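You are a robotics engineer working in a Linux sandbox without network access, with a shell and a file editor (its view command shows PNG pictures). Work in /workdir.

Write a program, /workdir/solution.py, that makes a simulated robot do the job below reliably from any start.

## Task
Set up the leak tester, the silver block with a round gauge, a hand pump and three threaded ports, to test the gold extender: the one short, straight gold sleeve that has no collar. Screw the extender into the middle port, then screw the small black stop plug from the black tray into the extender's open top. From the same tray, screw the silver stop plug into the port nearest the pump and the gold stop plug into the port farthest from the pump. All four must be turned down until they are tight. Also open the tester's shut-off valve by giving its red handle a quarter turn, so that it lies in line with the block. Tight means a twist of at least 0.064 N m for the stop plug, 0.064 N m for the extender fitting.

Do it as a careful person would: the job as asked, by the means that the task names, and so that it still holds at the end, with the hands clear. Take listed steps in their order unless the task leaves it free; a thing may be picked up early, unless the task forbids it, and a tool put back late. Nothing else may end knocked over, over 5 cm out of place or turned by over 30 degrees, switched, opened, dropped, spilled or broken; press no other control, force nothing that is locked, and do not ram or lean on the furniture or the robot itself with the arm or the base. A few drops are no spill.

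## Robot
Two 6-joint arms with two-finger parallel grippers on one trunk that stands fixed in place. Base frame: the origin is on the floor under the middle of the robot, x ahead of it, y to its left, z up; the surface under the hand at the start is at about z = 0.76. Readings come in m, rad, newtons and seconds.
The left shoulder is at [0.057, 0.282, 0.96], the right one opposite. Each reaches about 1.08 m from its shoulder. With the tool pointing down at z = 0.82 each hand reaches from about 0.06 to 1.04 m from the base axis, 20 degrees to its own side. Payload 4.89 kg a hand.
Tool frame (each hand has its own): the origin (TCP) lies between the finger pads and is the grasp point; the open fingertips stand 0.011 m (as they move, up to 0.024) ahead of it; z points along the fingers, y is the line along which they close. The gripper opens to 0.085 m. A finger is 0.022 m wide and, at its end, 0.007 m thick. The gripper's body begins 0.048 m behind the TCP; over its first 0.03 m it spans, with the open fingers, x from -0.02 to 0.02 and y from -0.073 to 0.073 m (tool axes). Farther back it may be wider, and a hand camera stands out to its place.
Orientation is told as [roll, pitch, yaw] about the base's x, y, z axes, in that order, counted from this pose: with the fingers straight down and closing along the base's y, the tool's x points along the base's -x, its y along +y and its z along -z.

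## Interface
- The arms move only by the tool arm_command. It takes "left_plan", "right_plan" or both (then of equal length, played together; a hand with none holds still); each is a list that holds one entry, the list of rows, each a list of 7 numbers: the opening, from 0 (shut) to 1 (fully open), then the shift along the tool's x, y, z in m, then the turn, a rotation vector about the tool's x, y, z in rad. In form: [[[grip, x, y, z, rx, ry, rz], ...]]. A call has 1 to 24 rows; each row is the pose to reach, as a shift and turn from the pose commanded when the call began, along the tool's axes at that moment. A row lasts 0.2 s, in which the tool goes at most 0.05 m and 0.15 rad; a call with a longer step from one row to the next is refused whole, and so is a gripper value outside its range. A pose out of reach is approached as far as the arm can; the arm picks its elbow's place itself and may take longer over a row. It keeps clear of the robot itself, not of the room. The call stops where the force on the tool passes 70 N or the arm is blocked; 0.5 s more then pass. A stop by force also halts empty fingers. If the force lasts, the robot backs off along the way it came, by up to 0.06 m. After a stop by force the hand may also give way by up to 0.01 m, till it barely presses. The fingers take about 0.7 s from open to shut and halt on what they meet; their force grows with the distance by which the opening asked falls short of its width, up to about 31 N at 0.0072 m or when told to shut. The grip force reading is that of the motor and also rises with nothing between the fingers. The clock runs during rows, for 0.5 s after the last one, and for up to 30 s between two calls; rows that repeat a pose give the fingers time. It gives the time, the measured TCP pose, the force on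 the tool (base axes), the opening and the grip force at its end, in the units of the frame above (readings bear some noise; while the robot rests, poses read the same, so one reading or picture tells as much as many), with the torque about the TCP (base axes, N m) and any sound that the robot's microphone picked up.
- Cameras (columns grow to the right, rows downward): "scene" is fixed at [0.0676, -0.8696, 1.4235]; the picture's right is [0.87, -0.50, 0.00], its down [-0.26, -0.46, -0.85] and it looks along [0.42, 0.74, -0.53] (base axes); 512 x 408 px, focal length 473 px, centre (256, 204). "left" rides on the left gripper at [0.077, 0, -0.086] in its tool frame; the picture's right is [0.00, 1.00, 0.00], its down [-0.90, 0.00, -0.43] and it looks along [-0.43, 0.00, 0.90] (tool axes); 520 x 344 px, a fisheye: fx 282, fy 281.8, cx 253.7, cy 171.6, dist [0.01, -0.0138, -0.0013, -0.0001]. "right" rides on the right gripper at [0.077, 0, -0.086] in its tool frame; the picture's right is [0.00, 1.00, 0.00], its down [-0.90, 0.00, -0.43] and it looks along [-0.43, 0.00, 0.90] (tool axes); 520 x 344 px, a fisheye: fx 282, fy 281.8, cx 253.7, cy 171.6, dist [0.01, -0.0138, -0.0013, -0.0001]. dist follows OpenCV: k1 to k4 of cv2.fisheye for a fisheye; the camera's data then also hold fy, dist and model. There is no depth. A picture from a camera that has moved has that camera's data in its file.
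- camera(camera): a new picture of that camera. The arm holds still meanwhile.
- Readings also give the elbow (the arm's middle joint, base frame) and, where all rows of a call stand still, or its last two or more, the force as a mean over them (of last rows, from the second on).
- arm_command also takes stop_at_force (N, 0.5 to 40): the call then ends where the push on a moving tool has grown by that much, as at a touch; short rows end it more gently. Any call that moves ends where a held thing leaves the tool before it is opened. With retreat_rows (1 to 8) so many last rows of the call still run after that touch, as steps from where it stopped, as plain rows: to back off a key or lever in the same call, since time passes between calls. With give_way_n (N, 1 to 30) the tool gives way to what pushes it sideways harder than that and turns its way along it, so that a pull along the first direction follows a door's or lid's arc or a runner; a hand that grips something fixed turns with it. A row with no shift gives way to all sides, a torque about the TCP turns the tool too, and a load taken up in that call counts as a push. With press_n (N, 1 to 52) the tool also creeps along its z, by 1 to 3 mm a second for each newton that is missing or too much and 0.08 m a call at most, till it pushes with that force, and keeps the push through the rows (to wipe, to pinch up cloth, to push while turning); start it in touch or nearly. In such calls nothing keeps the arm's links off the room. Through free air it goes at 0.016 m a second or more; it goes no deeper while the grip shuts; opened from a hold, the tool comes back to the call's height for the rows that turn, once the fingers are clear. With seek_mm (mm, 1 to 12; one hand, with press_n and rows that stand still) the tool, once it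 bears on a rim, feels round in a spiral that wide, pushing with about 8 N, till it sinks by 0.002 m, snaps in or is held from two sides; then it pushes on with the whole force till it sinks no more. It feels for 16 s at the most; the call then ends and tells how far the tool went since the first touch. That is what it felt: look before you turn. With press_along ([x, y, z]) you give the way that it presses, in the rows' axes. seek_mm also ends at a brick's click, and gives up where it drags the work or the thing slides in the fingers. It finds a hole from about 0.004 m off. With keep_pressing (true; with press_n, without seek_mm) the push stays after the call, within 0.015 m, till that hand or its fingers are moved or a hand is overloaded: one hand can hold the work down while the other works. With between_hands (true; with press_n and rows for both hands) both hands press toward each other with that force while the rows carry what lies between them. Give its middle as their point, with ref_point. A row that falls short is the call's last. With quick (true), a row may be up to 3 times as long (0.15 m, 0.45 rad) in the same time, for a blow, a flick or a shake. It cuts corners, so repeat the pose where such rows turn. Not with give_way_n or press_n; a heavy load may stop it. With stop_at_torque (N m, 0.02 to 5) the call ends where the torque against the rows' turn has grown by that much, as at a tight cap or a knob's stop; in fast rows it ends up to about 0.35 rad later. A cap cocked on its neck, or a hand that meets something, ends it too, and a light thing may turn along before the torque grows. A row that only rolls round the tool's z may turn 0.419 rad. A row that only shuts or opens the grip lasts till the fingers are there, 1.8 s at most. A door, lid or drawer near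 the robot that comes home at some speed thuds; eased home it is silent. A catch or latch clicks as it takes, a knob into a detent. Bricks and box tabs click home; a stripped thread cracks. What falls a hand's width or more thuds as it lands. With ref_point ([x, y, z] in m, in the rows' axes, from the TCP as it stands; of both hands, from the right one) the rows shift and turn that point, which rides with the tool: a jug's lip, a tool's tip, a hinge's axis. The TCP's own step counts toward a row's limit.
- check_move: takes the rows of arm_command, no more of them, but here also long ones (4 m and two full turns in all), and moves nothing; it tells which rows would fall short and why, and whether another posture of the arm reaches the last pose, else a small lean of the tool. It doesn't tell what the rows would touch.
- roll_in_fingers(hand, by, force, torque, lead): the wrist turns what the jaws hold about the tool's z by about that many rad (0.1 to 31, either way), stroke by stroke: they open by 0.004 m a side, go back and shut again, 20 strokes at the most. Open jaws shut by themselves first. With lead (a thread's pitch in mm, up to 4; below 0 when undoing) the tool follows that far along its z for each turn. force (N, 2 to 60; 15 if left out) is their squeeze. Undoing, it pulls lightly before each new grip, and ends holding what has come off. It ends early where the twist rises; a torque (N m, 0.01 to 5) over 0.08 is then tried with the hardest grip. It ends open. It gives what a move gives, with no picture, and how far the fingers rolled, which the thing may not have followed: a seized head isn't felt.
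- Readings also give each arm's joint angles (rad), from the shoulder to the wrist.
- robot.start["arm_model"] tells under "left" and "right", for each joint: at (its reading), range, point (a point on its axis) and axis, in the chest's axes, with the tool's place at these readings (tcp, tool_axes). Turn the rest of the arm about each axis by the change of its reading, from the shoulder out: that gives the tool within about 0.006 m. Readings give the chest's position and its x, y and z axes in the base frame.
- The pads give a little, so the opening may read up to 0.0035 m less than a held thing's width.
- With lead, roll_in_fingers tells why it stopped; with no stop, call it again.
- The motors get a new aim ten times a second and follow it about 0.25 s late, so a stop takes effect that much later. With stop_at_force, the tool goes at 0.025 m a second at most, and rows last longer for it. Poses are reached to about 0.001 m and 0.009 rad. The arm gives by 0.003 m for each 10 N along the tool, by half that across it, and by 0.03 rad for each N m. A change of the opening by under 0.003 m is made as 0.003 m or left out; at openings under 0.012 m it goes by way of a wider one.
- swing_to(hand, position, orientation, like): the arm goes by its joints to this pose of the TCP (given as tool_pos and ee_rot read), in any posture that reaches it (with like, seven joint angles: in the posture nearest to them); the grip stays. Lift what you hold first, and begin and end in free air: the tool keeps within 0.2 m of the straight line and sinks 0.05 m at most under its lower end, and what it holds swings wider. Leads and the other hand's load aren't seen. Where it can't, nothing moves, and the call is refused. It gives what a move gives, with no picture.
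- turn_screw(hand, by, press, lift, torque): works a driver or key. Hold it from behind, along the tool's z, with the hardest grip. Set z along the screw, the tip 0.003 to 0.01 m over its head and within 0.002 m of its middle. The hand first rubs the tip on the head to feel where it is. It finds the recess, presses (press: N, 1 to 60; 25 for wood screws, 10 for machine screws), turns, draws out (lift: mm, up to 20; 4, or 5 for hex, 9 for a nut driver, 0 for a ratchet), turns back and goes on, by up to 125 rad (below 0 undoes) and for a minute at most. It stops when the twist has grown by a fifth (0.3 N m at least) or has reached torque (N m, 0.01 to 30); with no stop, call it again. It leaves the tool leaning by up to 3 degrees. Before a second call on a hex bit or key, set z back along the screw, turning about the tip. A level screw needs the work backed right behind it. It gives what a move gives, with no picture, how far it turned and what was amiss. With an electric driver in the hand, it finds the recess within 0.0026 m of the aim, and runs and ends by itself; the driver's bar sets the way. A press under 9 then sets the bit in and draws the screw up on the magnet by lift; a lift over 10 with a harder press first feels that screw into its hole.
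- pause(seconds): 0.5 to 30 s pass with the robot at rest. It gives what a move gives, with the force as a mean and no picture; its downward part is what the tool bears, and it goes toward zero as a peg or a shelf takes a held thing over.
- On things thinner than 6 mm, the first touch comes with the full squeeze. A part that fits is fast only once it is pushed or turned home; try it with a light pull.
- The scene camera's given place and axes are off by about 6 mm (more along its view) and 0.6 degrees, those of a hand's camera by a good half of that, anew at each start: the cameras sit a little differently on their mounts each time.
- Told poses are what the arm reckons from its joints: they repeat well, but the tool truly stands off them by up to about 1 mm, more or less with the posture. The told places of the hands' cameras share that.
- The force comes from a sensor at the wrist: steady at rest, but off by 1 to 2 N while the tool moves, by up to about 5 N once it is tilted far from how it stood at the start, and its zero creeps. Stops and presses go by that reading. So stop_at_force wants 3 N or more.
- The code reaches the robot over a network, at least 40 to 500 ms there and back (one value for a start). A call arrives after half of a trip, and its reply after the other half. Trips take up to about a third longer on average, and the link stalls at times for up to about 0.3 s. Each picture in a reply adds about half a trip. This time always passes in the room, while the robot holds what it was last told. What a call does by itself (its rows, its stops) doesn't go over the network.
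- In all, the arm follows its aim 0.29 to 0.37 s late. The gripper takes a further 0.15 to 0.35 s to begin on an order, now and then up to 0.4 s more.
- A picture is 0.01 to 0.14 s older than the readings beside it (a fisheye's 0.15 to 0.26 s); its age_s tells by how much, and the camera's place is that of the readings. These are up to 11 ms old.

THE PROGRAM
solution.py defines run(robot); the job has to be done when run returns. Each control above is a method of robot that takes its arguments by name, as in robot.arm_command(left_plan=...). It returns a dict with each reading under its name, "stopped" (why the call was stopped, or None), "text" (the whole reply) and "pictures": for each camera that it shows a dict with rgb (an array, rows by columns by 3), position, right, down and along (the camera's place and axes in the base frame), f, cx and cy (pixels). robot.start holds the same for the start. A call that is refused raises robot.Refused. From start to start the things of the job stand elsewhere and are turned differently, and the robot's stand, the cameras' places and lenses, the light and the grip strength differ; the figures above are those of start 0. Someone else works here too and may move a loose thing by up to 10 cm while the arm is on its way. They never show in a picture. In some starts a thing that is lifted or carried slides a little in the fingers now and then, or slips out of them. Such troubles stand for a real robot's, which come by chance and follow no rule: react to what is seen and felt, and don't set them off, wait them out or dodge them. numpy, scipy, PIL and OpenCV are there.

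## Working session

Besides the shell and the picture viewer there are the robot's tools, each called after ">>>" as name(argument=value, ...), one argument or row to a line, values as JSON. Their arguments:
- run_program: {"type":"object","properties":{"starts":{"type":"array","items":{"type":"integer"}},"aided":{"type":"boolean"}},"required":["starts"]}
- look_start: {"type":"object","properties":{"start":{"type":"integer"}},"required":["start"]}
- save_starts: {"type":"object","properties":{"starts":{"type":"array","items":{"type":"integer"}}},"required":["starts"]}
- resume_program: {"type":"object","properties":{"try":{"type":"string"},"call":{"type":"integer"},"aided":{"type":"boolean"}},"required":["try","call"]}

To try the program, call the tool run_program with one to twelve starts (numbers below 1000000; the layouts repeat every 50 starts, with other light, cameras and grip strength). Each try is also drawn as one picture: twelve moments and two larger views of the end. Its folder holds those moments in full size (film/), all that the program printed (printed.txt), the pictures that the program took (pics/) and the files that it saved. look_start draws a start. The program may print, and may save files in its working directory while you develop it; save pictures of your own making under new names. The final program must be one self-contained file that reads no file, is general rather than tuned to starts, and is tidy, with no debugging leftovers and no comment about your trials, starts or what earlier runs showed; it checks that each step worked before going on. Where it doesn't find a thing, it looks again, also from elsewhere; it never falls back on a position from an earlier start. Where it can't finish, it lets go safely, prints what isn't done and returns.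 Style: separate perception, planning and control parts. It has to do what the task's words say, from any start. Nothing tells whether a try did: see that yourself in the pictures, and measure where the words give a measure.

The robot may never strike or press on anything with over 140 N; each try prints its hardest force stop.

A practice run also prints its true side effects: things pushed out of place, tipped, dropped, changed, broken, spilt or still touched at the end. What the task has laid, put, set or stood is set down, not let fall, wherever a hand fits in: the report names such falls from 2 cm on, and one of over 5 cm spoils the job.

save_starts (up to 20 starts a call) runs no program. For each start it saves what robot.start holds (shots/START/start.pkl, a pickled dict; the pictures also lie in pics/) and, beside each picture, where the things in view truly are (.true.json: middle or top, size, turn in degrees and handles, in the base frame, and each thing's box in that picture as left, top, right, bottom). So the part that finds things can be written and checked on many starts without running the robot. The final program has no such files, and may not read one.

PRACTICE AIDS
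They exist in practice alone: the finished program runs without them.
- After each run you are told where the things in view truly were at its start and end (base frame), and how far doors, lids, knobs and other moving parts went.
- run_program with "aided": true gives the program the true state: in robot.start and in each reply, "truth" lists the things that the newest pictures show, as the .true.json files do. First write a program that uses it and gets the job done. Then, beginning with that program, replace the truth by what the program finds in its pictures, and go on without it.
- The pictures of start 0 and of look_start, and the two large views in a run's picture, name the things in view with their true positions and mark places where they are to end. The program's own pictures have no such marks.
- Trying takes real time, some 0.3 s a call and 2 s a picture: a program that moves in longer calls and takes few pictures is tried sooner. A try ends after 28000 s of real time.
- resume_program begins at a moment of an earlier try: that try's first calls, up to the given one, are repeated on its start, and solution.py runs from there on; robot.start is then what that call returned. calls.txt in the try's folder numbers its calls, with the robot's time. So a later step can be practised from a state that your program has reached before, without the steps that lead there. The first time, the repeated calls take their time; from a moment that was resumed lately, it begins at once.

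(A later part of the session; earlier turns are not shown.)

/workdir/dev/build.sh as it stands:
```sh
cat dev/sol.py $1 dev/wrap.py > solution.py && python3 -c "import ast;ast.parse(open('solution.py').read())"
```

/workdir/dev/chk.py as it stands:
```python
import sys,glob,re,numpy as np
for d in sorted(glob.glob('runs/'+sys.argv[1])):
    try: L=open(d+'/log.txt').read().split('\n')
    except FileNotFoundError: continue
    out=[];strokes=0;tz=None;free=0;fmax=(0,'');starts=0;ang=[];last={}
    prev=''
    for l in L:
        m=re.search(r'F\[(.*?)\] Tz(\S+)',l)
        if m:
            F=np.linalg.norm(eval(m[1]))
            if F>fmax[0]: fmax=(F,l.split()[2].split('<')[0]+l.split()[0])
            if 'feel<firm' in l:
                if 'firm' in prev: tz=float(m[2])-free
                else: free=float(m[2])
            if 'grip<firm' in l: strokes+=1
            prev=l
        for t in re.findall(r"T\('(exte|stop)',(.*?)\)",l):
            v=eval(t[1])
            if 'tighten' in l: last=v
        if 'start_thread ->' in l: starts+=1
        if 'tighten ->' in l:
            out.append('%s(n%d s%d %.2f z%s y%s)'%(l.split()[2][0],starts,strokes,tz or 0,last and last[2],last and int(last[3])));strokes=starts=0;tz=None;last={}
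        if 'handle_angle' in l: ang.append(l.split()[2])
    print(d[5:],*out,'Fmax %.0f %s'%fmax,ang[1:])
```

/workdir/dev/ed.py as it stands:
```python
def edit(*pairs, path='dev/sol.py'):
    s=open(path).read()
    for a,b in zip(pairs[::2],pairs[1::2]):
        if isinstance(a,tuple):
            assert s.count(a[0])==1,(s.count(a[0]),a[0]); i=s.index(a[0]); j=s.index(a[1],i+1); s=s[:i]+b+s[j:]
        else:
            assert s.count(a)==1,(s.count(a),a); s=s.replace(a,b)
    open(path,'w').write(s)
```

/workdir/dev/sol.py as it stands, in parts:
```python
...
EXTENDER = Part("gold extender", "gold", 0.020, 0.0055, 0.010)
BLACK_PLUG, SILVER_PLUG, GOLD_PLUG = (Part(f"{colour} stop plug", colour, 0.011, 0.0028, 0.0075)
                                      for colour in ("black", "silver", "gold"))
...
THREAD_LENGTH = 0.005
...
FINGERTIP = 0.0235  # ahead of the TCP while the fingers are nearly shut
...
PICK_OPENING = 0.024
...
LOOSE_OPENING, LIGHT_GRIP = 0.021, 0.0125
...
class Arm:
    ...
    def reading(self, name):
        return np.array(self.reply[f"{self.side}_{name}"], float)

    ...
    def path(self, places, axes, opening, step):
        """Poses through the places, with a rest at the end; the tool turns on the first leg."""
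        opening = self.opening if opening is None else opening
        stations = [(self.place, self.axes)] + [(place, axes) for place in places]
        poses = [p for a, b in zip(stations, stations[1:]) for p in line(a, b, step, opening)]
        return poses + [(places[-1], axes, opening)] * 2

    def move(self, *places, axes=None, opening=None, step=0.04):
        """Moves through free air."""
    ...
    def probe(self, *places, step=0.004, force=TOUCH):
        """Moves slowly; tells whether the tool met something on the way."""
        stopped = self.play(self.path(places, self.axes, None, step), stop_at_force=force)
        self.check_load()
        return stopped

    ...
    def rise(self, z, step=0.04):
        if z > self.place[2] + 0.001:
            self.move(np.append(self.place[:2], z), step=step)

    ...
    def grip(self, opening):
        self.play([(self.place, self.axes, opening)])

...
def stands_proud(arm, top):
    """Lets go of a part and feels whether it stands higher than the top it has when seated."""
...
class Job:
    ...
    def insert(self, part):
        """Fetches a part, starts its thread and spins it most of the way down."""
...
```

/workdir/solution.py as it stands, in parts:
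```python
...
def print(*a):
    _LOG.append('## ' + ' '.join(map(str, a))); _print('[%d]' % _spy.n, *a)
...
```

>>> run_program(
  starts=[105,111,118,124],
  aided=true,
)

```text
start 105: the program ran to its end; ended at 1394 s after 725 calls; force stops 0; side effects: none; picture: runs/028_start105/film.png
truly, at the start (base frame, m): second test port middle [0.545, 0.105, 0.796], turned -90.0 degrees; extender fitting middle [0.509, -0.532, 0.77], turned -68.0 degrees; first test port middle [0.545, 0.151, 0.796], turned -90.0 degrees; third test port middle [0.545, 0.059, 0.796], turned -90.0 degrees; shut-off valve middle [0.583, 0.185, 0.809], turned to 90.0 degrees (shut 0.0, open 90.0); air pump plunger middle [0.583, 0.223, 0.92], slid to -0.0 (shut 0.0, open 0.05); reservoir cap middle [0.78, 0.395, 0.946], turned -90.0 degrees; fitting collar middle [0.683, -0.282, 0.77], turned 179.0 degrees; cube splitter fitting middle [0.671, -0.33, 0.77], turned -91.0 degrees; compression elbow fitting middle [0.682, -0.27, 0.769], turned 179.0 degrees; compression elbow fitting swivel middle [0.666, -0.265, 0.769], turned to 0.0 degrees (shut 0.0, open 360.0); fitting collar middle [0.68, -0.25, 0.77], turned 179.0 degrees; elbow fitting middle [0.625, -0.263, 0.77], turned 32.0 degrees; offset fitting swivel middle [0.613, -0.309, 0.769], turned to 0.0 degrees (shut 0.0, open 360.0); elbow fitting swivel middle [0.728, -0.282, 0.769], turned to -0.0 degrees (shut 0.0, open 360.0); tee fitting middle [0.673, -0.365, 0.77], turned -82.0 degrees
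truly, at the end (base frame, m): second test port middle [0.545, 0.105, 0.796], turned -90.0 degrees; extender fitting middle [0.545, 0.105, 0.807], turned 84.0 degrees; first test port middle [0.545, 0.151, 0.796], turned -90.0 degrees; third test port middle [0.545, 0.059, 0.796], turned -90.0 degrees; shut-off valve middle [0.583, 0.185, 0.809], turned to -0.0 degrees (shut 0.0, open 90.0); fitting collar middle [0.553, -0.493, 0.776], turned -90.0 degrees; zip bag middle [0.567, -0.592, 0.766], turned -91.0 degrees; fitting collar middle [0.545, -0.465, 0.774], turned -18.0 degrees; barbed fitting middle [0.553, -0.493, 0.771], turned -90.0 degrees; used elbow fitting swivel middle [0.553, 0.656, 0.773], turned to -0.0 degrees (shut 0.0, open 360.0); used elbow fitting middle [0.568, 0.657, 0.772], turned -84.0 degrees; zip bag middle [0.588, -0.63, 0.765], turned -90.0 degrees; fitting collar middle [0.544, -0.437, 0.774], turned -16.0 degrees; zip bag middle [0.587, -0.546, 0.764], turned -90.0 degrees; zip bag middle [0.606, -0.609, 0.77], turned -94.0 degrees; fitting collar middle [0.57, -0.466, 0.774], turned 10.0 degrees
truly, parts that move: shut-off valve turns from 0 (shut) to 90 (open) degrees: 90 at the start, -0 to 90 on the way, -0 at the end; air pump plunger slides from 0 (shut) to 50 (open) mm: -0 at the start, -0 to -0 on the way, -0 at the end; compression elbow fitting swivel turns from 0 (shut) to 360 (open) degrees: 0 at the start, 0 to 0 on the way, 0 at the end; offset fitting swivel turns from 0 (shut) to 360 (open) degrees: 0 at the start, 0 to 0 on the way, 0 at the end; elbow fitting swivel turns from 0 (shut) to 360 (open) degrees: -0 at the start, -0 to -0 on the way, -0 at the end; vent button slides from 0 (shut) to 3 (open) mm: -0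 at the start, -0 to -0 on the way, -0 at the end; used elbow fitting swivel turns from 0 (shut) to 360 (open) degrees: -0 at the start, -0 to -0 on the way, -0 at the end; elbow fitting swivel turns from 0 (shut) to 360 (open) degrees: -0 at the start, -0 to -0 on the way, -0 at the end
[5] Done: find the leak tester.
[46] Trouble: the gold extender slipped out of the fingers.
[169] Done: screw the extender into the middle port.
[215] Trouble: the black stop plug slipped out of the fingers.
[336] Done: screw the black plug into the extender.
[351] Trouble: the silver stop plug slipped out of the fingers.
[422] Trouble: the silver stop plug slipped out of the fingers.
[527] Done: screw the silver plug in near the pump.
[542] Trouble: the gold stop plug slipped out of the fingers.
[711] Done: screw the gold plug in far from the pump.
[723] Done: open the shut-off valve.

start 111: the program ran to its end; ended at 1112 s after 472 calls; force stops 0; side effects: none; picture: runs/028_start111/film.png
truly, at the start (base frame, m): second test port middle [0.545, 0.205, 0.796], turned -90.0 degrees; extender fitting middle [0.508, -0.256, 0.77], turned 29.0 degrees; first test port middle [0.545, 0.251, 0.796], turned -90.0 degrees; third test port middle [0.545, 0.159, 0.796], turned -90.0 degrees; shut-off valve middle [0.583, 0.285, 0.809], turned to 90.0 degrees (shut 0.0, open 90.0); air pump plunger middle [0.583, 0.323, 0.92], slid to -0.0 (shut 0.0, open 0.05); elbow fitting swivel middle [0.566, -0.124, 0.769], turned to -0.0 degrees (shut 0.0, open 360.0); elbow fitting swivel middle [0.566, -0.104, 0.769], turned to -0.0 degrees (shut 0.0, open 360.0); elbow fitting swivel middle [0.568, -0.144, 0.769], turned to -0.0 degrees (shut 0.0, open 360.0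); elbow fitting middle [0.581, -0.125, 0.769], turned -90.0 degrees; elbow fitting middle [0.581, -0.106, 0.769], turned -90.0 degrees; elbow fitting middle [0.583, -0.145, 0.769], turned -88.0 degrees; elbow fitting swivel middle [0.604, -0.121, 0.769], turned to 0.0 degrees (shut 0.0, open 360.0); elbow fitting swivel middle [0.604, -0.102, 0.769], turned to -0.0 degrees (shut 0.0, open 360.0); poly bag middle [0.569, -0.068, 0.77], turned -90.0 degrees; elbow fitting middle [0.619, -0.121, 0.77], turned -67.0 degrees
truly, at the end (base frame, m): second test port middle [0.545, 0.205, 0.796], turned -90.0 degrees; extender fitting middle [0.545, 0.205, 0.806], turned 81.0 degrees; first test port middle [0.545, 0.251, 0.796], turned -90.0 degrees; third test port middle [0.545, 0.159, 0.796], turned -90.0 degrees; shut-off valve middle [0.583, 0.285, 0.809], turned to -0.0 degrees (shut 0.0, open 90.0); air pump plunger middle [0.583, 0.323, 0.92], slid to -0.0 (shut 0.0, open 0.05); zip bag middle [0.567, -0.492, 0.766], turned -91.0 degrees; zip bag middle [0.588, -0.53, 0.765], turned -90.0 degrees; radiator middle [0.575, 0.494, 0.778], turned -87.0 degrees; zip bag middle [0.583, -0.556, 0.764], turned -90.0 degrees; zip bag middle [0.606, -0.509, 0.77], turned -94.0 degrees; zip bag middle [0.607, -0.492, 0.766], turned -90.0 degrees; zip bag middle [0.587, -0.446, 0.764], turned -90.0 degrees; fitting collar middle [0.553, -0.393, 0.776], turned -90.0 degrees; barbed fitting middle [0.553, -0.393, 0.771], turned -90.0 degrees; used elbow fitting swivel middle [0.553, 0.756, 0.773], turned to -0.0 degrees (shut 0.0, open 360.0)
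truly, parts that move: shut-off valve turns from 0 (shut) to 90 (open) degrees: 90 at the start, -0 to 90 on the way, -0 at the end; air pump plunger slides from 0 (shut) to 50 (open) mm: -0 at the start, -0 to -0 on the way, -0 at the end; elbow fitting swivel turns from 0 (shut) to 360 (open) degrees: -0 at the start, -0 to -0 on the way, -0 at the end; elbow fitting swivel turns from 0 (shut) to 360 (open) degrees: -0 at the start, -0 to -0 on the way, -0 at the end; elbow fitting swivel turns from 0 (shut) to 360 (open) degrees: -0 at the start, -0 to -0 on the way, -0 at the end; elbow fitting swivel turns from 0 (shut) to 360 (open) degrees: 0 at the start, 0 to 0 on the way, 0 at the end; elbow fitting swivel turns from 0 (shut) to 360 (open) degrees: -0 at the start, -0 to -0 on the way, -0 at the end; vent button slides from 0 (shut) to 3 (open) mm: -0 at the start, -0 to -0 on the way, -0 at the end
[5] Done: find the leak tester.
[48] Trouble: the gold extender slipped out of the fingers.
[124] Done: screw the extender into the middle port.
[155] Trouble: the black stop plug slipped out of the fingers.
[220] Done: screw the black plug into the extender.
[235] Trouble: the silver stop plug slipped out of the fingers.
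[316] Done: screw the silver plug in near the pump.
[331] Trouble: the gold stop plug slipped out of the fingers.
[458] Done: screw the gold plug in far from the pump.
[470] Done: open the shut-off valve.

start 118: the program ran to its end; ended at 1407 s after 644 calls; force stops 0; side effects: none; picture: runs/028_start118/film.png
truly, at the start (base frame, m): second test port middle [0.545, 0.105, 0.796], turned -90.0 degrees; extender fitting middle [0.532, -0.277, 0.77], turned 1.0 degrees; first test port middle [0.545, 0.151, 0.796], turned -90.0 degrees; third test port middle [0.545, 0.059, 0.796], turned -90.0 degrees; shut-off valve middle [0.583, 0.185, 0.809], turned to 90.0 degrees (shut 0.0, open 90.0); reservoir cap middle [0.78, 0.395, 0.946], turned -90.0 degrees; air pump plunger middle [0.583, 0.223, 0.92], slid to -0.0 (shut 0.0, open 0.05); bottle cap middle [0.84, 0.28, 0.943], turned -80.0 degrees; radiator middle [0.575, 0.395, 0.778], turned -87.0 degrees; bottle cap middle [0.82, 0.185, 0.943], turned -102.0 degrees; poly bag middle [0.633, -0.123, 0.772], turned -90.0 degrees; poly bag middle [0.581, -0.118, 0.769], turned -90.0 degrees; funnel middle [0.705, 0.245, 0.822], turned -90.0 degrees; flow wheel middle [0.775, 0.495, 0.814], turned to 0.0 degrees (shut 0.0, open 360.0); poly bag middle [0.569, -0.168, 0.77], turned -90.0 degrees; poly bag middle [0.619, -0.164, 0.772], turned -91.0 degrees
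truly, at the end (base frame, m): second test port middle [0.545, 0.105, 0.796], turned -90.0 degrees; extender fitting middle [0.545, 0.105, 0.806], turned -67.0 degrees; first test port middle [0.545, 0.151, 0.796], turned -90.0 degrees; third test port middle [0.545, 0.059, 0.796], turned -90.0 degrees; shut-off valve middle [0.583, 0.185, 0.809], turned to -0.0 degrees (shut 0.0, open 90.0); fitting collar middle [0.553, -0.493, 0.776], turned -90.0 degrees; zip bag middle [0.567, -0.592, 0.766], turned -91.0 degrees; fitting collar middle [0.545, -0.465, 0.774], turned -18.0 degrees; used elbow fitting swivel middle [0.553, 0.656, 0.773], turned to -0.0 degrees (shut 0.0, open 360.0); zip bag middle [0.588, -0.63, 0.765], turned -90.0 degrees; used elbow fitting middle [0.568, 0.657, 0.772], turned -84.0 degrees; zip bag middle [0.587, -0.546, 0.764], turned -90.0 degrees; zip bag middle [0.606, -0.609, 0.77], turned -94.0 degrees; fitting collar middle [0.544, -0.437, 0.774], turned -16.0 degrees; fitting collar middle [0.57, -0.466, 0.774], turned 10.0 degrees; used elbow fitting swivel middle [0.549, 0.696, 0.773], turned to -0.0 degrees (shut 0.0, open 360.0)
truly, parts that move: shut-off valve turns from 0 (shut) to 90 (open) degrees: 90 at the start, -0 to 90 on the way, -0 at the end; air pump plunger slides from 0 (shut) to 50 (open) mm: -0 at the start, -0 to -0 on the way, -0 at the end; flow wheel turns from 0 (shut) to 360 (open) degrees: 0 at the start, 0 to 0 on the way, 0 at the end; vent button slides from 0 (shut) to 3 (open) mm: -0 at the start, -0 to -0 on the way, -0 at the end; used elbow fitting swivel turns from 0 (shut) to 360 (open) degrees: -0 at the start, -0 to -0 on the way, -0 at the end; elbow fitting swivel turns from 0 (shut) to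 360 (open) degrees: -0 at the start, -0 to -0 on the way, -0 at the end; elbow fitting swivel turns from 0 (shut) to 360 (open) degrees: -0 at the start, -0 to -0 on the way, -0 at the end; elbow fitting swivel turns from 0 (shut) to 360 (open) degrees: -0 at the start, -0 to -0 on the way, -0 at the end
[5] Done: find the leak tester.
[43] Trouble: the gold extender slipped out of the fingers.
[125] Trouble: the gold extender slipped out of the fingers.
[213] Done: screw the extender into the middle port.
[246] Trouble: the black stop plug slipped out of the fingers.
[377] Done: screw the black plug into the extender.
[392] Trouble: the silver stop plug slipped out of the fingers.
[523] Done: screw the silver plug in near the pump.
[538] Trouble: the gold stop plug slipped out of the fingers.
[630] Done: screw the gold plug in far from the pump.
[642] Done: open the shut-off valve.

start 124: the program ran to its end; ended at 1445 s after 743 calls; force stops 0; side effects: none; picture: runs/028_start124/film.png
truly, at the start (base frame, m): second test port middle [0.495, 0.205, 0.796], turned -90.0 degrees; extender fitting middle [0.517, -0.253, 0.77], turned 21.0 degrees; first test port middle [0.495, 0.251, 0.796], turned -90.0 degrees; third test port middle [0.495, 0.159, 0.796], turned -90.0 degrees; shut-off valve middle [0.533, 0.285, 0.809], turned to 90.0 degrees (shut 0.0, open 90.0); air pump plunger middle [0.533, 0.323, 0.92], slid to -0.0 (shut 0.0, open 0.05); reservoir cap middle [0.73, 0.495, 0.946], turned -90.0 degrees; bottle cap middle [0.79, 0.38, 0.943], turned -80.0 degrees; elbow fitting middle [0.57, -0.102, 0.77], turned -45.0 degrees; poly bag middle [0.569, -0.064, 0.772], turned -91.0 degrees; elbow fitting swivel middle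 [0.554, -0.102, 0.769], turned to -0.0 degrees (shut 0.0, open 360.0); elbow fitting middle [0.57, -0.121, 0.77], turned -67.0 degrees; elbow fitting swivel middle [0.554, -0.121, 0.769], turned to 0.0 degrees (shut 0.0, open 360.0); elbow fitting middle [0.531, -0.105, 0.769], turned -90.0 degrees; poly bag middle [0.583, -0.023, 0.772], turned -90.0 degrees; elbow fitting swivel middle [0.516, -0.104, 0.769], turned to -0.0 degrees (shut 0.0, open 360.0)
truly, at the end (base frame, m): second test port middle [0.495, 0.205, 0.796], turned -90.0 degrees; extender fitting middle [0.495, 0.205, 0.806], turned 83.0 degrees; first test port middle [0.495, 0.251, 0.796], turned -90.0 degrees; third test port middle [0.495, 0.159, 0.796], turned -90.0 degrees; shut-off valve middle [0.533, 0.285, 0.809], turned to -0.0 degrees (shut 0.0, open 90.0); air pump plunger middle [0.533, 0.323, 0.92], slid to -0.0 (shut 0.0, open 0.05); radiator middle [0.525, 0.495, 0.778], turned -87.0 degrees; zip bag middle [0.538, -0.53, 0.765], turned -90.0 degrees; zip bag middle [0.517, -0.492, 0.766], turned -91.0 degrees; zip bag middle [0.534, -0.556, 0.764], turned -90.0 degrees; zip bag middle [0.556, -0.509, 0.77], turned -94.0 degrees; zip bag middle [0.557, -0.491, 0.766], turned -90.0 degrees; zip bag middle [0.537, -0.446, 0.764], turned -90.0 degrees; fitting collar middle [0.503, -0.393, 0.776], turned -90.0 degrees; barbed fitting middle [0.503, -0.393, 0.771], turned -90.0 degrees; reservoir cap middle [0.73, 0.495, 0.946], turned -90.0 degrees
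truly, parts that move: shut-off valve turns from 0 (shut) to 90 (open) degrees: 90 at the start, -0 to 90 on the way, -0 at the end; air pump plunger slides from 0 (shut) to 50 (open) mm: -0 at the start, -0 to -0 on the way, -0 at the end; elbow fitting swivel turns from 0 (shut) to 360 (open) degrees: -0 at the start, -0 to -0 on the way, -0 at the end; elbow fitting swivel turns from 0 (shut) to 360 (open) degrees: 0 at the start, 0 to 0 on the way, 0 at the end; elbow fitting swivel turns from 0 (shut) to 360 (open) degrees: -0 at the start, -0 to -0 on the way, -0 at the end; vent button slides from 0 (shut) to 3 (open) mm: -0 at the start, -0 to -0 on the way, -0 at the end; elbow fitting swivel turns from 0 (shut) to 360 (open) degrees: -0 at the start, -0 to -0 on the way, -0 at the end; elbow fitting swivel turns from 0 (shut) to 360 (open) degrees: -0 at the start, -0 to -0 on the way, -0 at the end
[5] Done: find the leak tester.
[38] Trouble: the gold extender was no longer where it had been seen.
[56] Trouble: the gold extender slipped out of the fingers.
[190] Done: screw the extender into the middle port.
[221] Trouble: the black stop plug slipped out of the fingers.
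[302] Done: screw the black plug into the extender.
[317] Trouble: the silver stop plug slipped out of the fingers.
[448] Done: screw the silver plug in near the pump.
[463] Trouble: the gold stop plug slipped out of the fingers.
[524] Trouble: the gold stop plug slipped out of the fingers.
[729] Done: screw the gold plug in far from the pump.
[741] Done: open the shut-off valve.
```

```bash
cd /workdir && python3 dev/chk.py '028*'; grep -h -B1 'stands_proud ->' runs/02[78]*/log.txt | grep -v '^--' | grep -o ' p\[[^]]*\]' | sed 's/.*,//;s/]//' | paste - - - - ; cp dev/sol.py solution.py && cp dev/sol.py dev/sol_029.py && grep -n -i 'truth\|open(\|pickle\|import ' solution.py; python3 -c "import solution; print(solution.run)"
```

```text
028_start105 N(n1 s4 0.13 z0.807 y88) N(n1 s7 0.13 z0.817 y-64) N(n1 s7 0.15 z0.802 y136) N(n1 s7 0.22 z0.802 y-158) Fmax 8 probe718 ['0.0']
028_start111 N(n1 s3 0.17 z0.806 y81) N(n1 s3 0.14 z0.817 y-162) N(n1 s2 0.13 z0.802 y-61) N(n1 s3 0.17 z0.802 y156) Fmax 9 probe465 ['0.0']
028_start118 N(n1 s3 0.19 z0.807 y-67) N(n1 s5 0.17 z0.817 y82) N(n1 s4 0.18 z0.802 y22) N(n1 s5 0.13 z0.802 y54) Fmax 10 probe637 ['0.0']
028_start124 N(n1 s3 0.20 z0.806 y83) N(n1 s4 0.21 z0.817 y-133) N(n1 s3 0.19 z0.802 y85) N(n1 s4 0.13 z0.802 y-35) Fmax 9 nudge125 ['0.0175']
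0.8413	0.8478	0.8319	0.8326
0.8413	0.8468	0.8319	0.8322
0.8419	0.8479	0.8324	0.8325
0.842	0.848	0.8332	0.8329
0.8417	0.8473	0.8322	0.8326
0.8416	0.8473	0.8324	0.8325
0.8413	0.8476	0.8326	0.8331
0.8415	0.8468	0.8325	0.8326
0.8422	0.8474	0.8327	0.8324
0.8414	0.8471	0.8326	0.8328
0.8419	0.8474	0.8325	0.8326
6:from collections import namedtuple
7:from dataclasses import dataclass, replace
9:import cv2
10:import numpy as np
11:from scipy.optimize import least_squares
12:from scipy.spatial.transform import Rotation
<function run at 0x7f7359478680>
```

```bash
cd /workdir && grep -h -B3 'stands_proud ->' runs/027_start86/log.txt runs/028_start111/log.txt | cut -c1-170; echo; grep -h -B1 'stands_proud -> True' runs/*/log.txt | cut -c1-260; grep -h -B1 'stands_proud ->' runs/*/log.txt | grep -i -c 'stop'
```

```text
103 L move<rise<stands_proud t203.7 p[0.4953,0.1051,0.8489] r[0.0,-0.001,-0.196] F[0.2,0.2,0.0] Tz-0.01 w0.0259 f0.2 
104 L grip<stands_proud<fit t205.0 p[0.4954,0.1051,0.8489] r[0.0,-0.001,-0.196] F[0.0,-0.1,0.0] Tz-0.01 w0.0 f21.1 
105 L probe<stands_proud<fit t206.9 p[0.4956,0.105,0.842] r[0.0,-0.001,-0.196] F[-0.4,0.3,0.4] Tz0.0 w0.0 f21.1 
   stands_proud -> False (0.0s)
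--
185 L move<rise<stands_proud t367.2 p[0.4952,0.1051,0.8554] r[-0.005,0.0,-0.082] F[-0.5,0.5,0.0] Tz-0.01 w0.0265 f0.0 
186 L grip<stands_proud<fit t368.7 p[0.4952,0.1051,0.8554] r[-0.005,0.0,-0.082] F[-0.5,0.2,-0.1] Tz-0.01 w0.0 f18.0 
187 L probe<stands_proud<fit t370.7 p[0.495,0.1052,0.848] r[-0.005,0.0,-0.082] F[-0.5,0.1,0.6] Tz0.01 w0.0 f18.9 
   stands_proud -> False (0.0s)
--
239 L move<rise<stands_proud t489.7 p[0.4951,0.151,0.8407] r[0.0,0.005,0.359] F[-0.6,0.5,-0.2] Tz0.01 w0.0265 f0.0 
240 L grip<stands_proud<fit t491.1 p[0.4951,0.151,0.8406] r[0.0,0.005,0.359] F[-0.5,0.4,-0.1] Tz-0.01 w0.0 f20.7 
241 L probe<stands_proud<fit t493.2 p[0.4952,0.1507,0.8332] r[0.0,0.005,0.359] F[-0.6,0.6,0.3] Tz0.02 w0.0 f20.7 
   stands_proud -> False (0.0s)
--
309 L move<rise<stands_proud t634.8 p[0.4956,0.0589,0.8404] r[-0.002,0.002,-0.424] F[-0.4,0.4,-0.5] Tz0.01 w0.0265 f0.0 
310 L grip<stands_proud<fit t636.1 p[0.4956,0.0589,0.8404] r[-0.002,0.002,-0.424] F[-0.2,0.4,-0.3] Tz0.01 w0.0 f18.9 
311 L probe<stands_proud<fit t638.0 p[0.4955,0.0587,0.8329] r[-0.002,0.002,-0.424] F[-0.4,0.1,0.6] Tz0.01 w0.0 f18.4 
   stands_proud -> False (0.0s)
--
121 L move<rise<stands_proud t281.4 p[0.5455,0.2039,0.8497] r[0.004,-0.002,0.206] F[0.4,0.6,0.0] Tz-0.01 w0.026 f0.1 
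122 L grip<stands_proud<fit t283.0 p[0.5455,0.2039,0.8496] r[0.004,-0.002,0.206] F[0.4,0.8,0.2] Tz-0.01 w0.0 f23.7 
123 L probe<stands_proud<fit t285.5 p[0.5455,0.204,0.8422] r[0.004,-0.002,0.206] F[0.4,0.4,0.2] Tz0.01 w0.0 f24.9 
   stands_proud -> False (0.0s)
--
217 L move<rise<stands_proud t504.6 p[0.5455,0.2046,0.8552] r[0.002,0.0,0.22] F[0.1,0.4,-0.2] Tz-0.02 w0.0264 f0.0 
218 L grip<stands_proud<fit t506.3 p[0.5455,0.2046,0.8551] r[0.002,0.0,0.22] F[0.3,0.4,-0.2] Tz-0.01 w0.0 f22.0 
219 L probe<stands_proud<fit t508.6 p[0.5452,0.2047,0.8474] r[0.002,0.0,0.22] F[0.5,0.3,0.4] Tz0.02 w0.0 f22.0 
   stands_proud -> False (0.0s)
--
313 L move<rise<stands_proud t735.5 p[0.5455,0.2506,0.8403] r[0.005,0.0,-0.339] F[0.4,0.9,0.2] Tz-0.02 w0.0264 f0.0 
314 L grip<stands_proud<fit t737.4 p[0.5454,0.2506,0.8402] r[0.005,0.0,-0.339] F[0.6,0.6,0.0] Tz-0.02 w0.0 f24.8 
315 L probe<stands_proud<fit t739.6 p[0.545,0.2505,0.8327] r[0.005,0.0,-0.339] F[0.4,0.7,0.7] Tz0.01 w0.0 f25.3 
   stands_proud -> False (0.0s)
--
455 L move<rise<stands_proud t1072.6 p[0.5452,0.159,0.8403] r[0.0,0.0,0.36] F[0.4,0.6,-0.2] Tz-0.03 w0.0264 f0.1 
456 L grip<stands_proud<fit t1074.5 p[0.5452,0.159,0.8403] r[0.0,0.0,0.36] F[0.2,0.3,-0.1] Tz-0.02 w0.0 f24.8 
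457 L probe<stands_proud<fit t1076.7 p[0.5457,0.1585,0.8324] r[0.0,0.0,0.36] F[0.3,0.5,0.0] Tz-0.01 w0.0 f25.3 
   stands_proud -> False (0.0s)

0
```

```bash
cd /workdir && python3 - <<'E'
import sys; sys.path.insert(0,'dev')
from ed import edit
edit('''    arm.probe(np.append(arm.place[:2], top + FINGERTIP + 0.002), step=0.002)
    return arm.reading("tool_pos")[2] > top + FINGERTIP + 0.003
''','''    touched = arm.probe(np.append(arm.place[:2], top + FINGERTIP + 0.001), step=0.002)
    return bool(touched) and arm.reading("tool_pos")[2] > top + FINGERTIP + 0.003
''')
E
cat > dev/x_proud.py <<'E'


# ---- test rig: applies the seat check to a part whose thread is only just started ----
_run_down = run_down
def run_down(arm, yaw):
    place = arm.place.copy()
    socket_z = place[2] - 0.0018 - FINGERTIP
    _calls.append(1)
    height = EXTENDER.height if len(_calls) == 1 else GOLD_PLUG.height
    print('rig: just started, stands proud:', stands_proud(arm, socket_z + height - THREAD_LENGTH))
    arm.rise(arm.place[2] + 0.01); arm.grip(PICK_OPENING + 0.002); arm.move(place, step=0.005); arm.grip(LOOSE_OPENING)
    _run_down(arm, yaw)
_calls = []
E
sh dev/build.sh dev/x_proud.py && echo built
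```

```text
built
```

```bash
cd /workdir && grep -n -A8 '^def stands_proud' solution.py && grep -c 'test rig' solution.py && ls runs | tail -3
```

```text
1090:def stands_proud(arm, top):
1091-    """Lets go of a part and feels whether it stands higher than the top it has when seated."""
1092-    arm.grip(PICK_OPENING + 0.002)
1093-    arm.rise(top + FINGERTIP + 0.01, step=0.006)
1094-    arm.grip(0.0)
1095-    touched = arm.probe(np.append(arm.place[:2], top + FINGERTIP + 0.001), step=0.002)
1096-    return bool(touched) and arm.reading("tool_pos")[2] > top + FINGERTIP + 0.003
1097-
1098-
1
028_start111
028_start118
028_start124
```

>>> run_program(
  starts=[131,137],
  aided=true,
)

```text
start 131: the program ran to its end; ended at 758 s after 396 calls; force stops 0; side effects: none; picture: runs/029_start131/film.png
truly, at the start (base frame, m): second test port middle [0.495, 0.105, 0.796], turned -90.0 degrees; extender fitting middle [0.479, -0.226, 0.77], turned 13.0 degrees; first test port middle [0.495, 0.151, 0.796], turned -90.0 degrees; third test port middle [0.495, 0.059, 0.796], turned -90.0 degrees; shut-off valve middle [0.533, 0.185, 0.809], turned to 90.0 degrees (shut 0.0, open 90.0); reservoir cap middle [0.73, 0.395, 0.946], turned -90.0 degrees; bottle cap middle [0.79, 0.28, 0.943], turned -80.0 degrees; air pump plunger middle [0.533, 0.223, 0.92], slid to -0.0 (shut 0.0, open 0.05); bottle cap middle [0.77, 0.185, 0.943], turned -102.0 degrees; flow wheel middle [0.725, 0.495, 0.814], turned to 0.0 degrees (shut 0.0, open 360.0); coolant bottle middle [0.79, 0.28, 0.854], turned -80.0 degrees; elbow fitting swivel middle [0.516, -0.204, 0.769], turned to -0.0 degrees (shut 0.0, open 360.0); poly bag middle [0.569, -0.164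, 0.772], turned -91.0 degrees; elbow fitting middle [0.531, -0.206, 0.769], turned -90.0 degrees; elbow fitting swivel middle [0.554, -0.202, 0.769], turned to -0.0 degrees (shut 0.0, open 360.0); poly bag middle [0.519, -0.168, 0.77], turned -90.0 degrees
truly, at the end (base frame, m): second test port middle [0.495, 0.105, 0.796], turned -90.0 degrees; extender fitting middle [0.495, 0.105, 0.806], turned 35.0 degrees; first test port middle [0.495, 0.151, 0.796], turned -90.0 degrees; third test port middle [0.495, 0.059, 0.796], turned -90.0 degrees; shut-off valve middle [0.533, 0.185, 0.809], turned to -0.0 degrees (shut 0.0, open 90.0); fitting collar middle [0.503, -0.493, 0.776], turned -90.0 degrees; zip bag middle [0.517, -0.592, 0.766], turned -91.0 degrees; barbed fitting middle [0.503, -0.493, 0.771], turned -90.0 degrees; fitting collar middle [0.495, -0.465, 0.774], turned -18.0 degrees; used elbow fitting swivel middle [0.503, 0.656, 0.773], turned to -0.0 degrees (shut 0.0, open 360.0); zip bag middle [0.556, -0.609, 0.77], turned -94.0 degrees; zip bag middle [0.537, -0.546, 0.764], turned -90.0 degrees; used elbow fitting middle [0.518, 0.657, 0.772], turned -84.0 degrees; zip bag middle [0.538, -0.63, 0.765], turned -90.0 degrees; fitting collar middle [0.52, -0.466, 0.774], turned 10.0 degrees; fitting collar middle [0.494, -0.437, 0.774], turned -16.0 degrees
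truly, parts that move: shut-off valve turns from 0 (shut) to 90 (open) degrees: 90 at the start, -0 to 90 on the way, -0 at the end; air pump plunger slides from 0 (shut) to 50 (open) mm: -0 at the start, -0 to -0 on the way, -0 at the end; flow wheel turns from 0 (shut) to 360 (open) degrees: 0 at the start, 0 to 0 on the way, 0 at the end; elbow fitting swivel turns from 0 (shut) to 360 (open) degrees: -0 at the start, -0 to -0 on the way, -0 at the end; elbow fitting swivel turns from 0 (shut) to 360 (open) degrees: -0 at the start, -0 to -0 on the way, -0 at the end; vent button slides from 0 (shut) to 3 (open) mm: -0 at the start, -0 to -0 on the way, -0 at the end; used elbow fitting swivel turns from 0 (shut) to 360 (open) degrees: -0 at the start, -0 to -0 on the way, -0 at the end; elbow fitting swivel turns from 0 (shut) to 360 (open) degrees: -0 at the start, -0 to -0 on the way, -0 at the end
[5] Done: find the leak tester.
[56] rig: just started, stands proud: True
[136] Done: screw the extender into the middle port.
[176] rig: just started, stands proud: True
[233] Done: screw the black plug into the extender.
[257] rig: just started, stands proud: True
[311] Done: screw the silver plug in near the pump.
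[335] rig: just started, stands proud: True
[382] Done: screw the gold plug in far from the pump.
[394] Done: open the shut-off valve.

start 137: the program ran to its end; ended at 849 s after 471 calls; force stops 0; side effects: none; picture: runs/029_start137/film.png
truly, at the start (base frame, m): second test port middle [0.495, 0.205, 0.796], turned -90.0 degrees; extender fitting middle [0.479, -0.229, 0.77], turned -84.0 degrees; first test port middle [0.495, 0.251, 0.796], turned -90.0 degrees; third test port middle [0.495, 0.159, 0.796], turned -90.0 degrees; shut-off valve middle [0.533, 0.285, 0.809], turned to 90.0 degrees (shut 0.0, open 90.0); reservoir cap middle [0.73, 0.495, 0.946], turned -90.0 degrees; bottle cap middle [0.79, 0.38, 0.943], turned -80.0 degrees; air pump plunger middle [0.533, 0.323, 0.92], slid to -0.0 (shut 0.0, open 0.05); bottle cap middle [0.77, 0.285, 0.943], turned -102.0 degrees; coolant bottle middle [0.79, 0.38, 0.854], turned -80.0 degrees; flow wheel middle [0.725, 0.595, 0.814], turned to 0.0 degrees (shut 0.0, open 360.0); funnel middle [0.655, 0.345, 0.822], turned -90.0 degrees; radiator middle [0.525, 0.494, 0.778], turned -87.0 degrees; radiator fan middle [0.802, 0.65, 0.85], turned to 0.0 degrees (shut 0.0, open 360.0); distilled water bottle middle [0.77, 0.285, 0.854], turned -102.0 degrees; poly bag middle [0.531, -0.018, 0.769], turned -90.0 degrees
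truly, at the end (base frame, m): second test port middle [0.495, 0.205, 0.796], turned -90.0 degrees; extender fitting middle [0.495, 0.205, 0.806], turned -61.0 degrees; first test port middle [0.495, 0.251, 0.796], turned -90.0 degrees; third test port middle [0.495, 0.159, 0.796], turned -90.0 degrees; shut-off valve middle [0.533, 0.285, 0.809], turned to -0.0 degrees (shut 0.0, open 90.0); air pump plunger middle [0.533, 0.323, 0.92], slid to -0.0 (shut 0.0, open 0.05); zip bag middle [0.538, -0.53, 0.765], turned -90.0 degrees; zip bag middle [0.517, -0.492, 0.766], turned -91.0 degrees; radiator middle [0.525, 0.494, 0.778], turned -87.0 degrees; zip bag middle [0.533, -0.556, 0.764], turned -90.0 degrees; zip bag middle [0.556, -0.509, 0.77], turned -94.0 degrees; zip bag middle [0.557, -0.492, 0.766], turned -90.0 degrees; zip bag middle [0.537, -0.446, 0.764], turned -90.0 degrees; fitting collar middle [0.503, -0.393, 0.776], turned -90.0 degrees; barbed fitting middle [0.503, -0.393, 0.771], turned -90.0 degrees; reservoir cap middle [0.73, 0.495, 0.946], turned -90.0 degrees
truly, parts that move: shut-off valve turns from 0 (shut) to 90 (open) degrees: 90 at the start, -0 to 90 on the way, -0 at the end; air pump plunger slides from 0 (shut) to 50 (open) mm: -0 at the start, -0 to -0 on the way, -0 at the end; flow wheel turns from 0 (shut) to 360 (open) degrees: 0 at the start, 0 to 0 on the way, 0 at the end; radiator fan turns from 0 (shut) to 360 (open) degrees: 0 at the start, 0 to 0 on the way, 0 at the end; vent button slides from 0 (shut) to 3 (open) mm: -0 at the start, -0 to -0 on the way, -0 at the end; elbow fitting swivel turns from 0 (shut) to 360 (open) degrees: -0 at the start, -0 to -0 on the way, -0 at the end; elbow fitting swivel turns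 from 0 (shut) to 360 (open) degrees: -0 at the start, -0 to -0 on the way, -0 at the end; elbow fitting swivel turns from 0 (shut) to 360 (open) degrees: -0 at the start, -0 to -0 on the way, -0 at the end
[5] Done: find the leak tester.
[57] rig: just started, stands proud: True
[129] Done: screw the extender into the middle port.
[169] rig: just started, stands proud: True
[229] Done: screw the black plug into the extender.
[253] rig: just started, stands proud: True
[353] Done: screw the silver plug in near the pump.
[377] rig: just started, stands proud: True
[457] Done: screw the gold plug in far from the pump.
[469] Done: open the shut-off valve.
```

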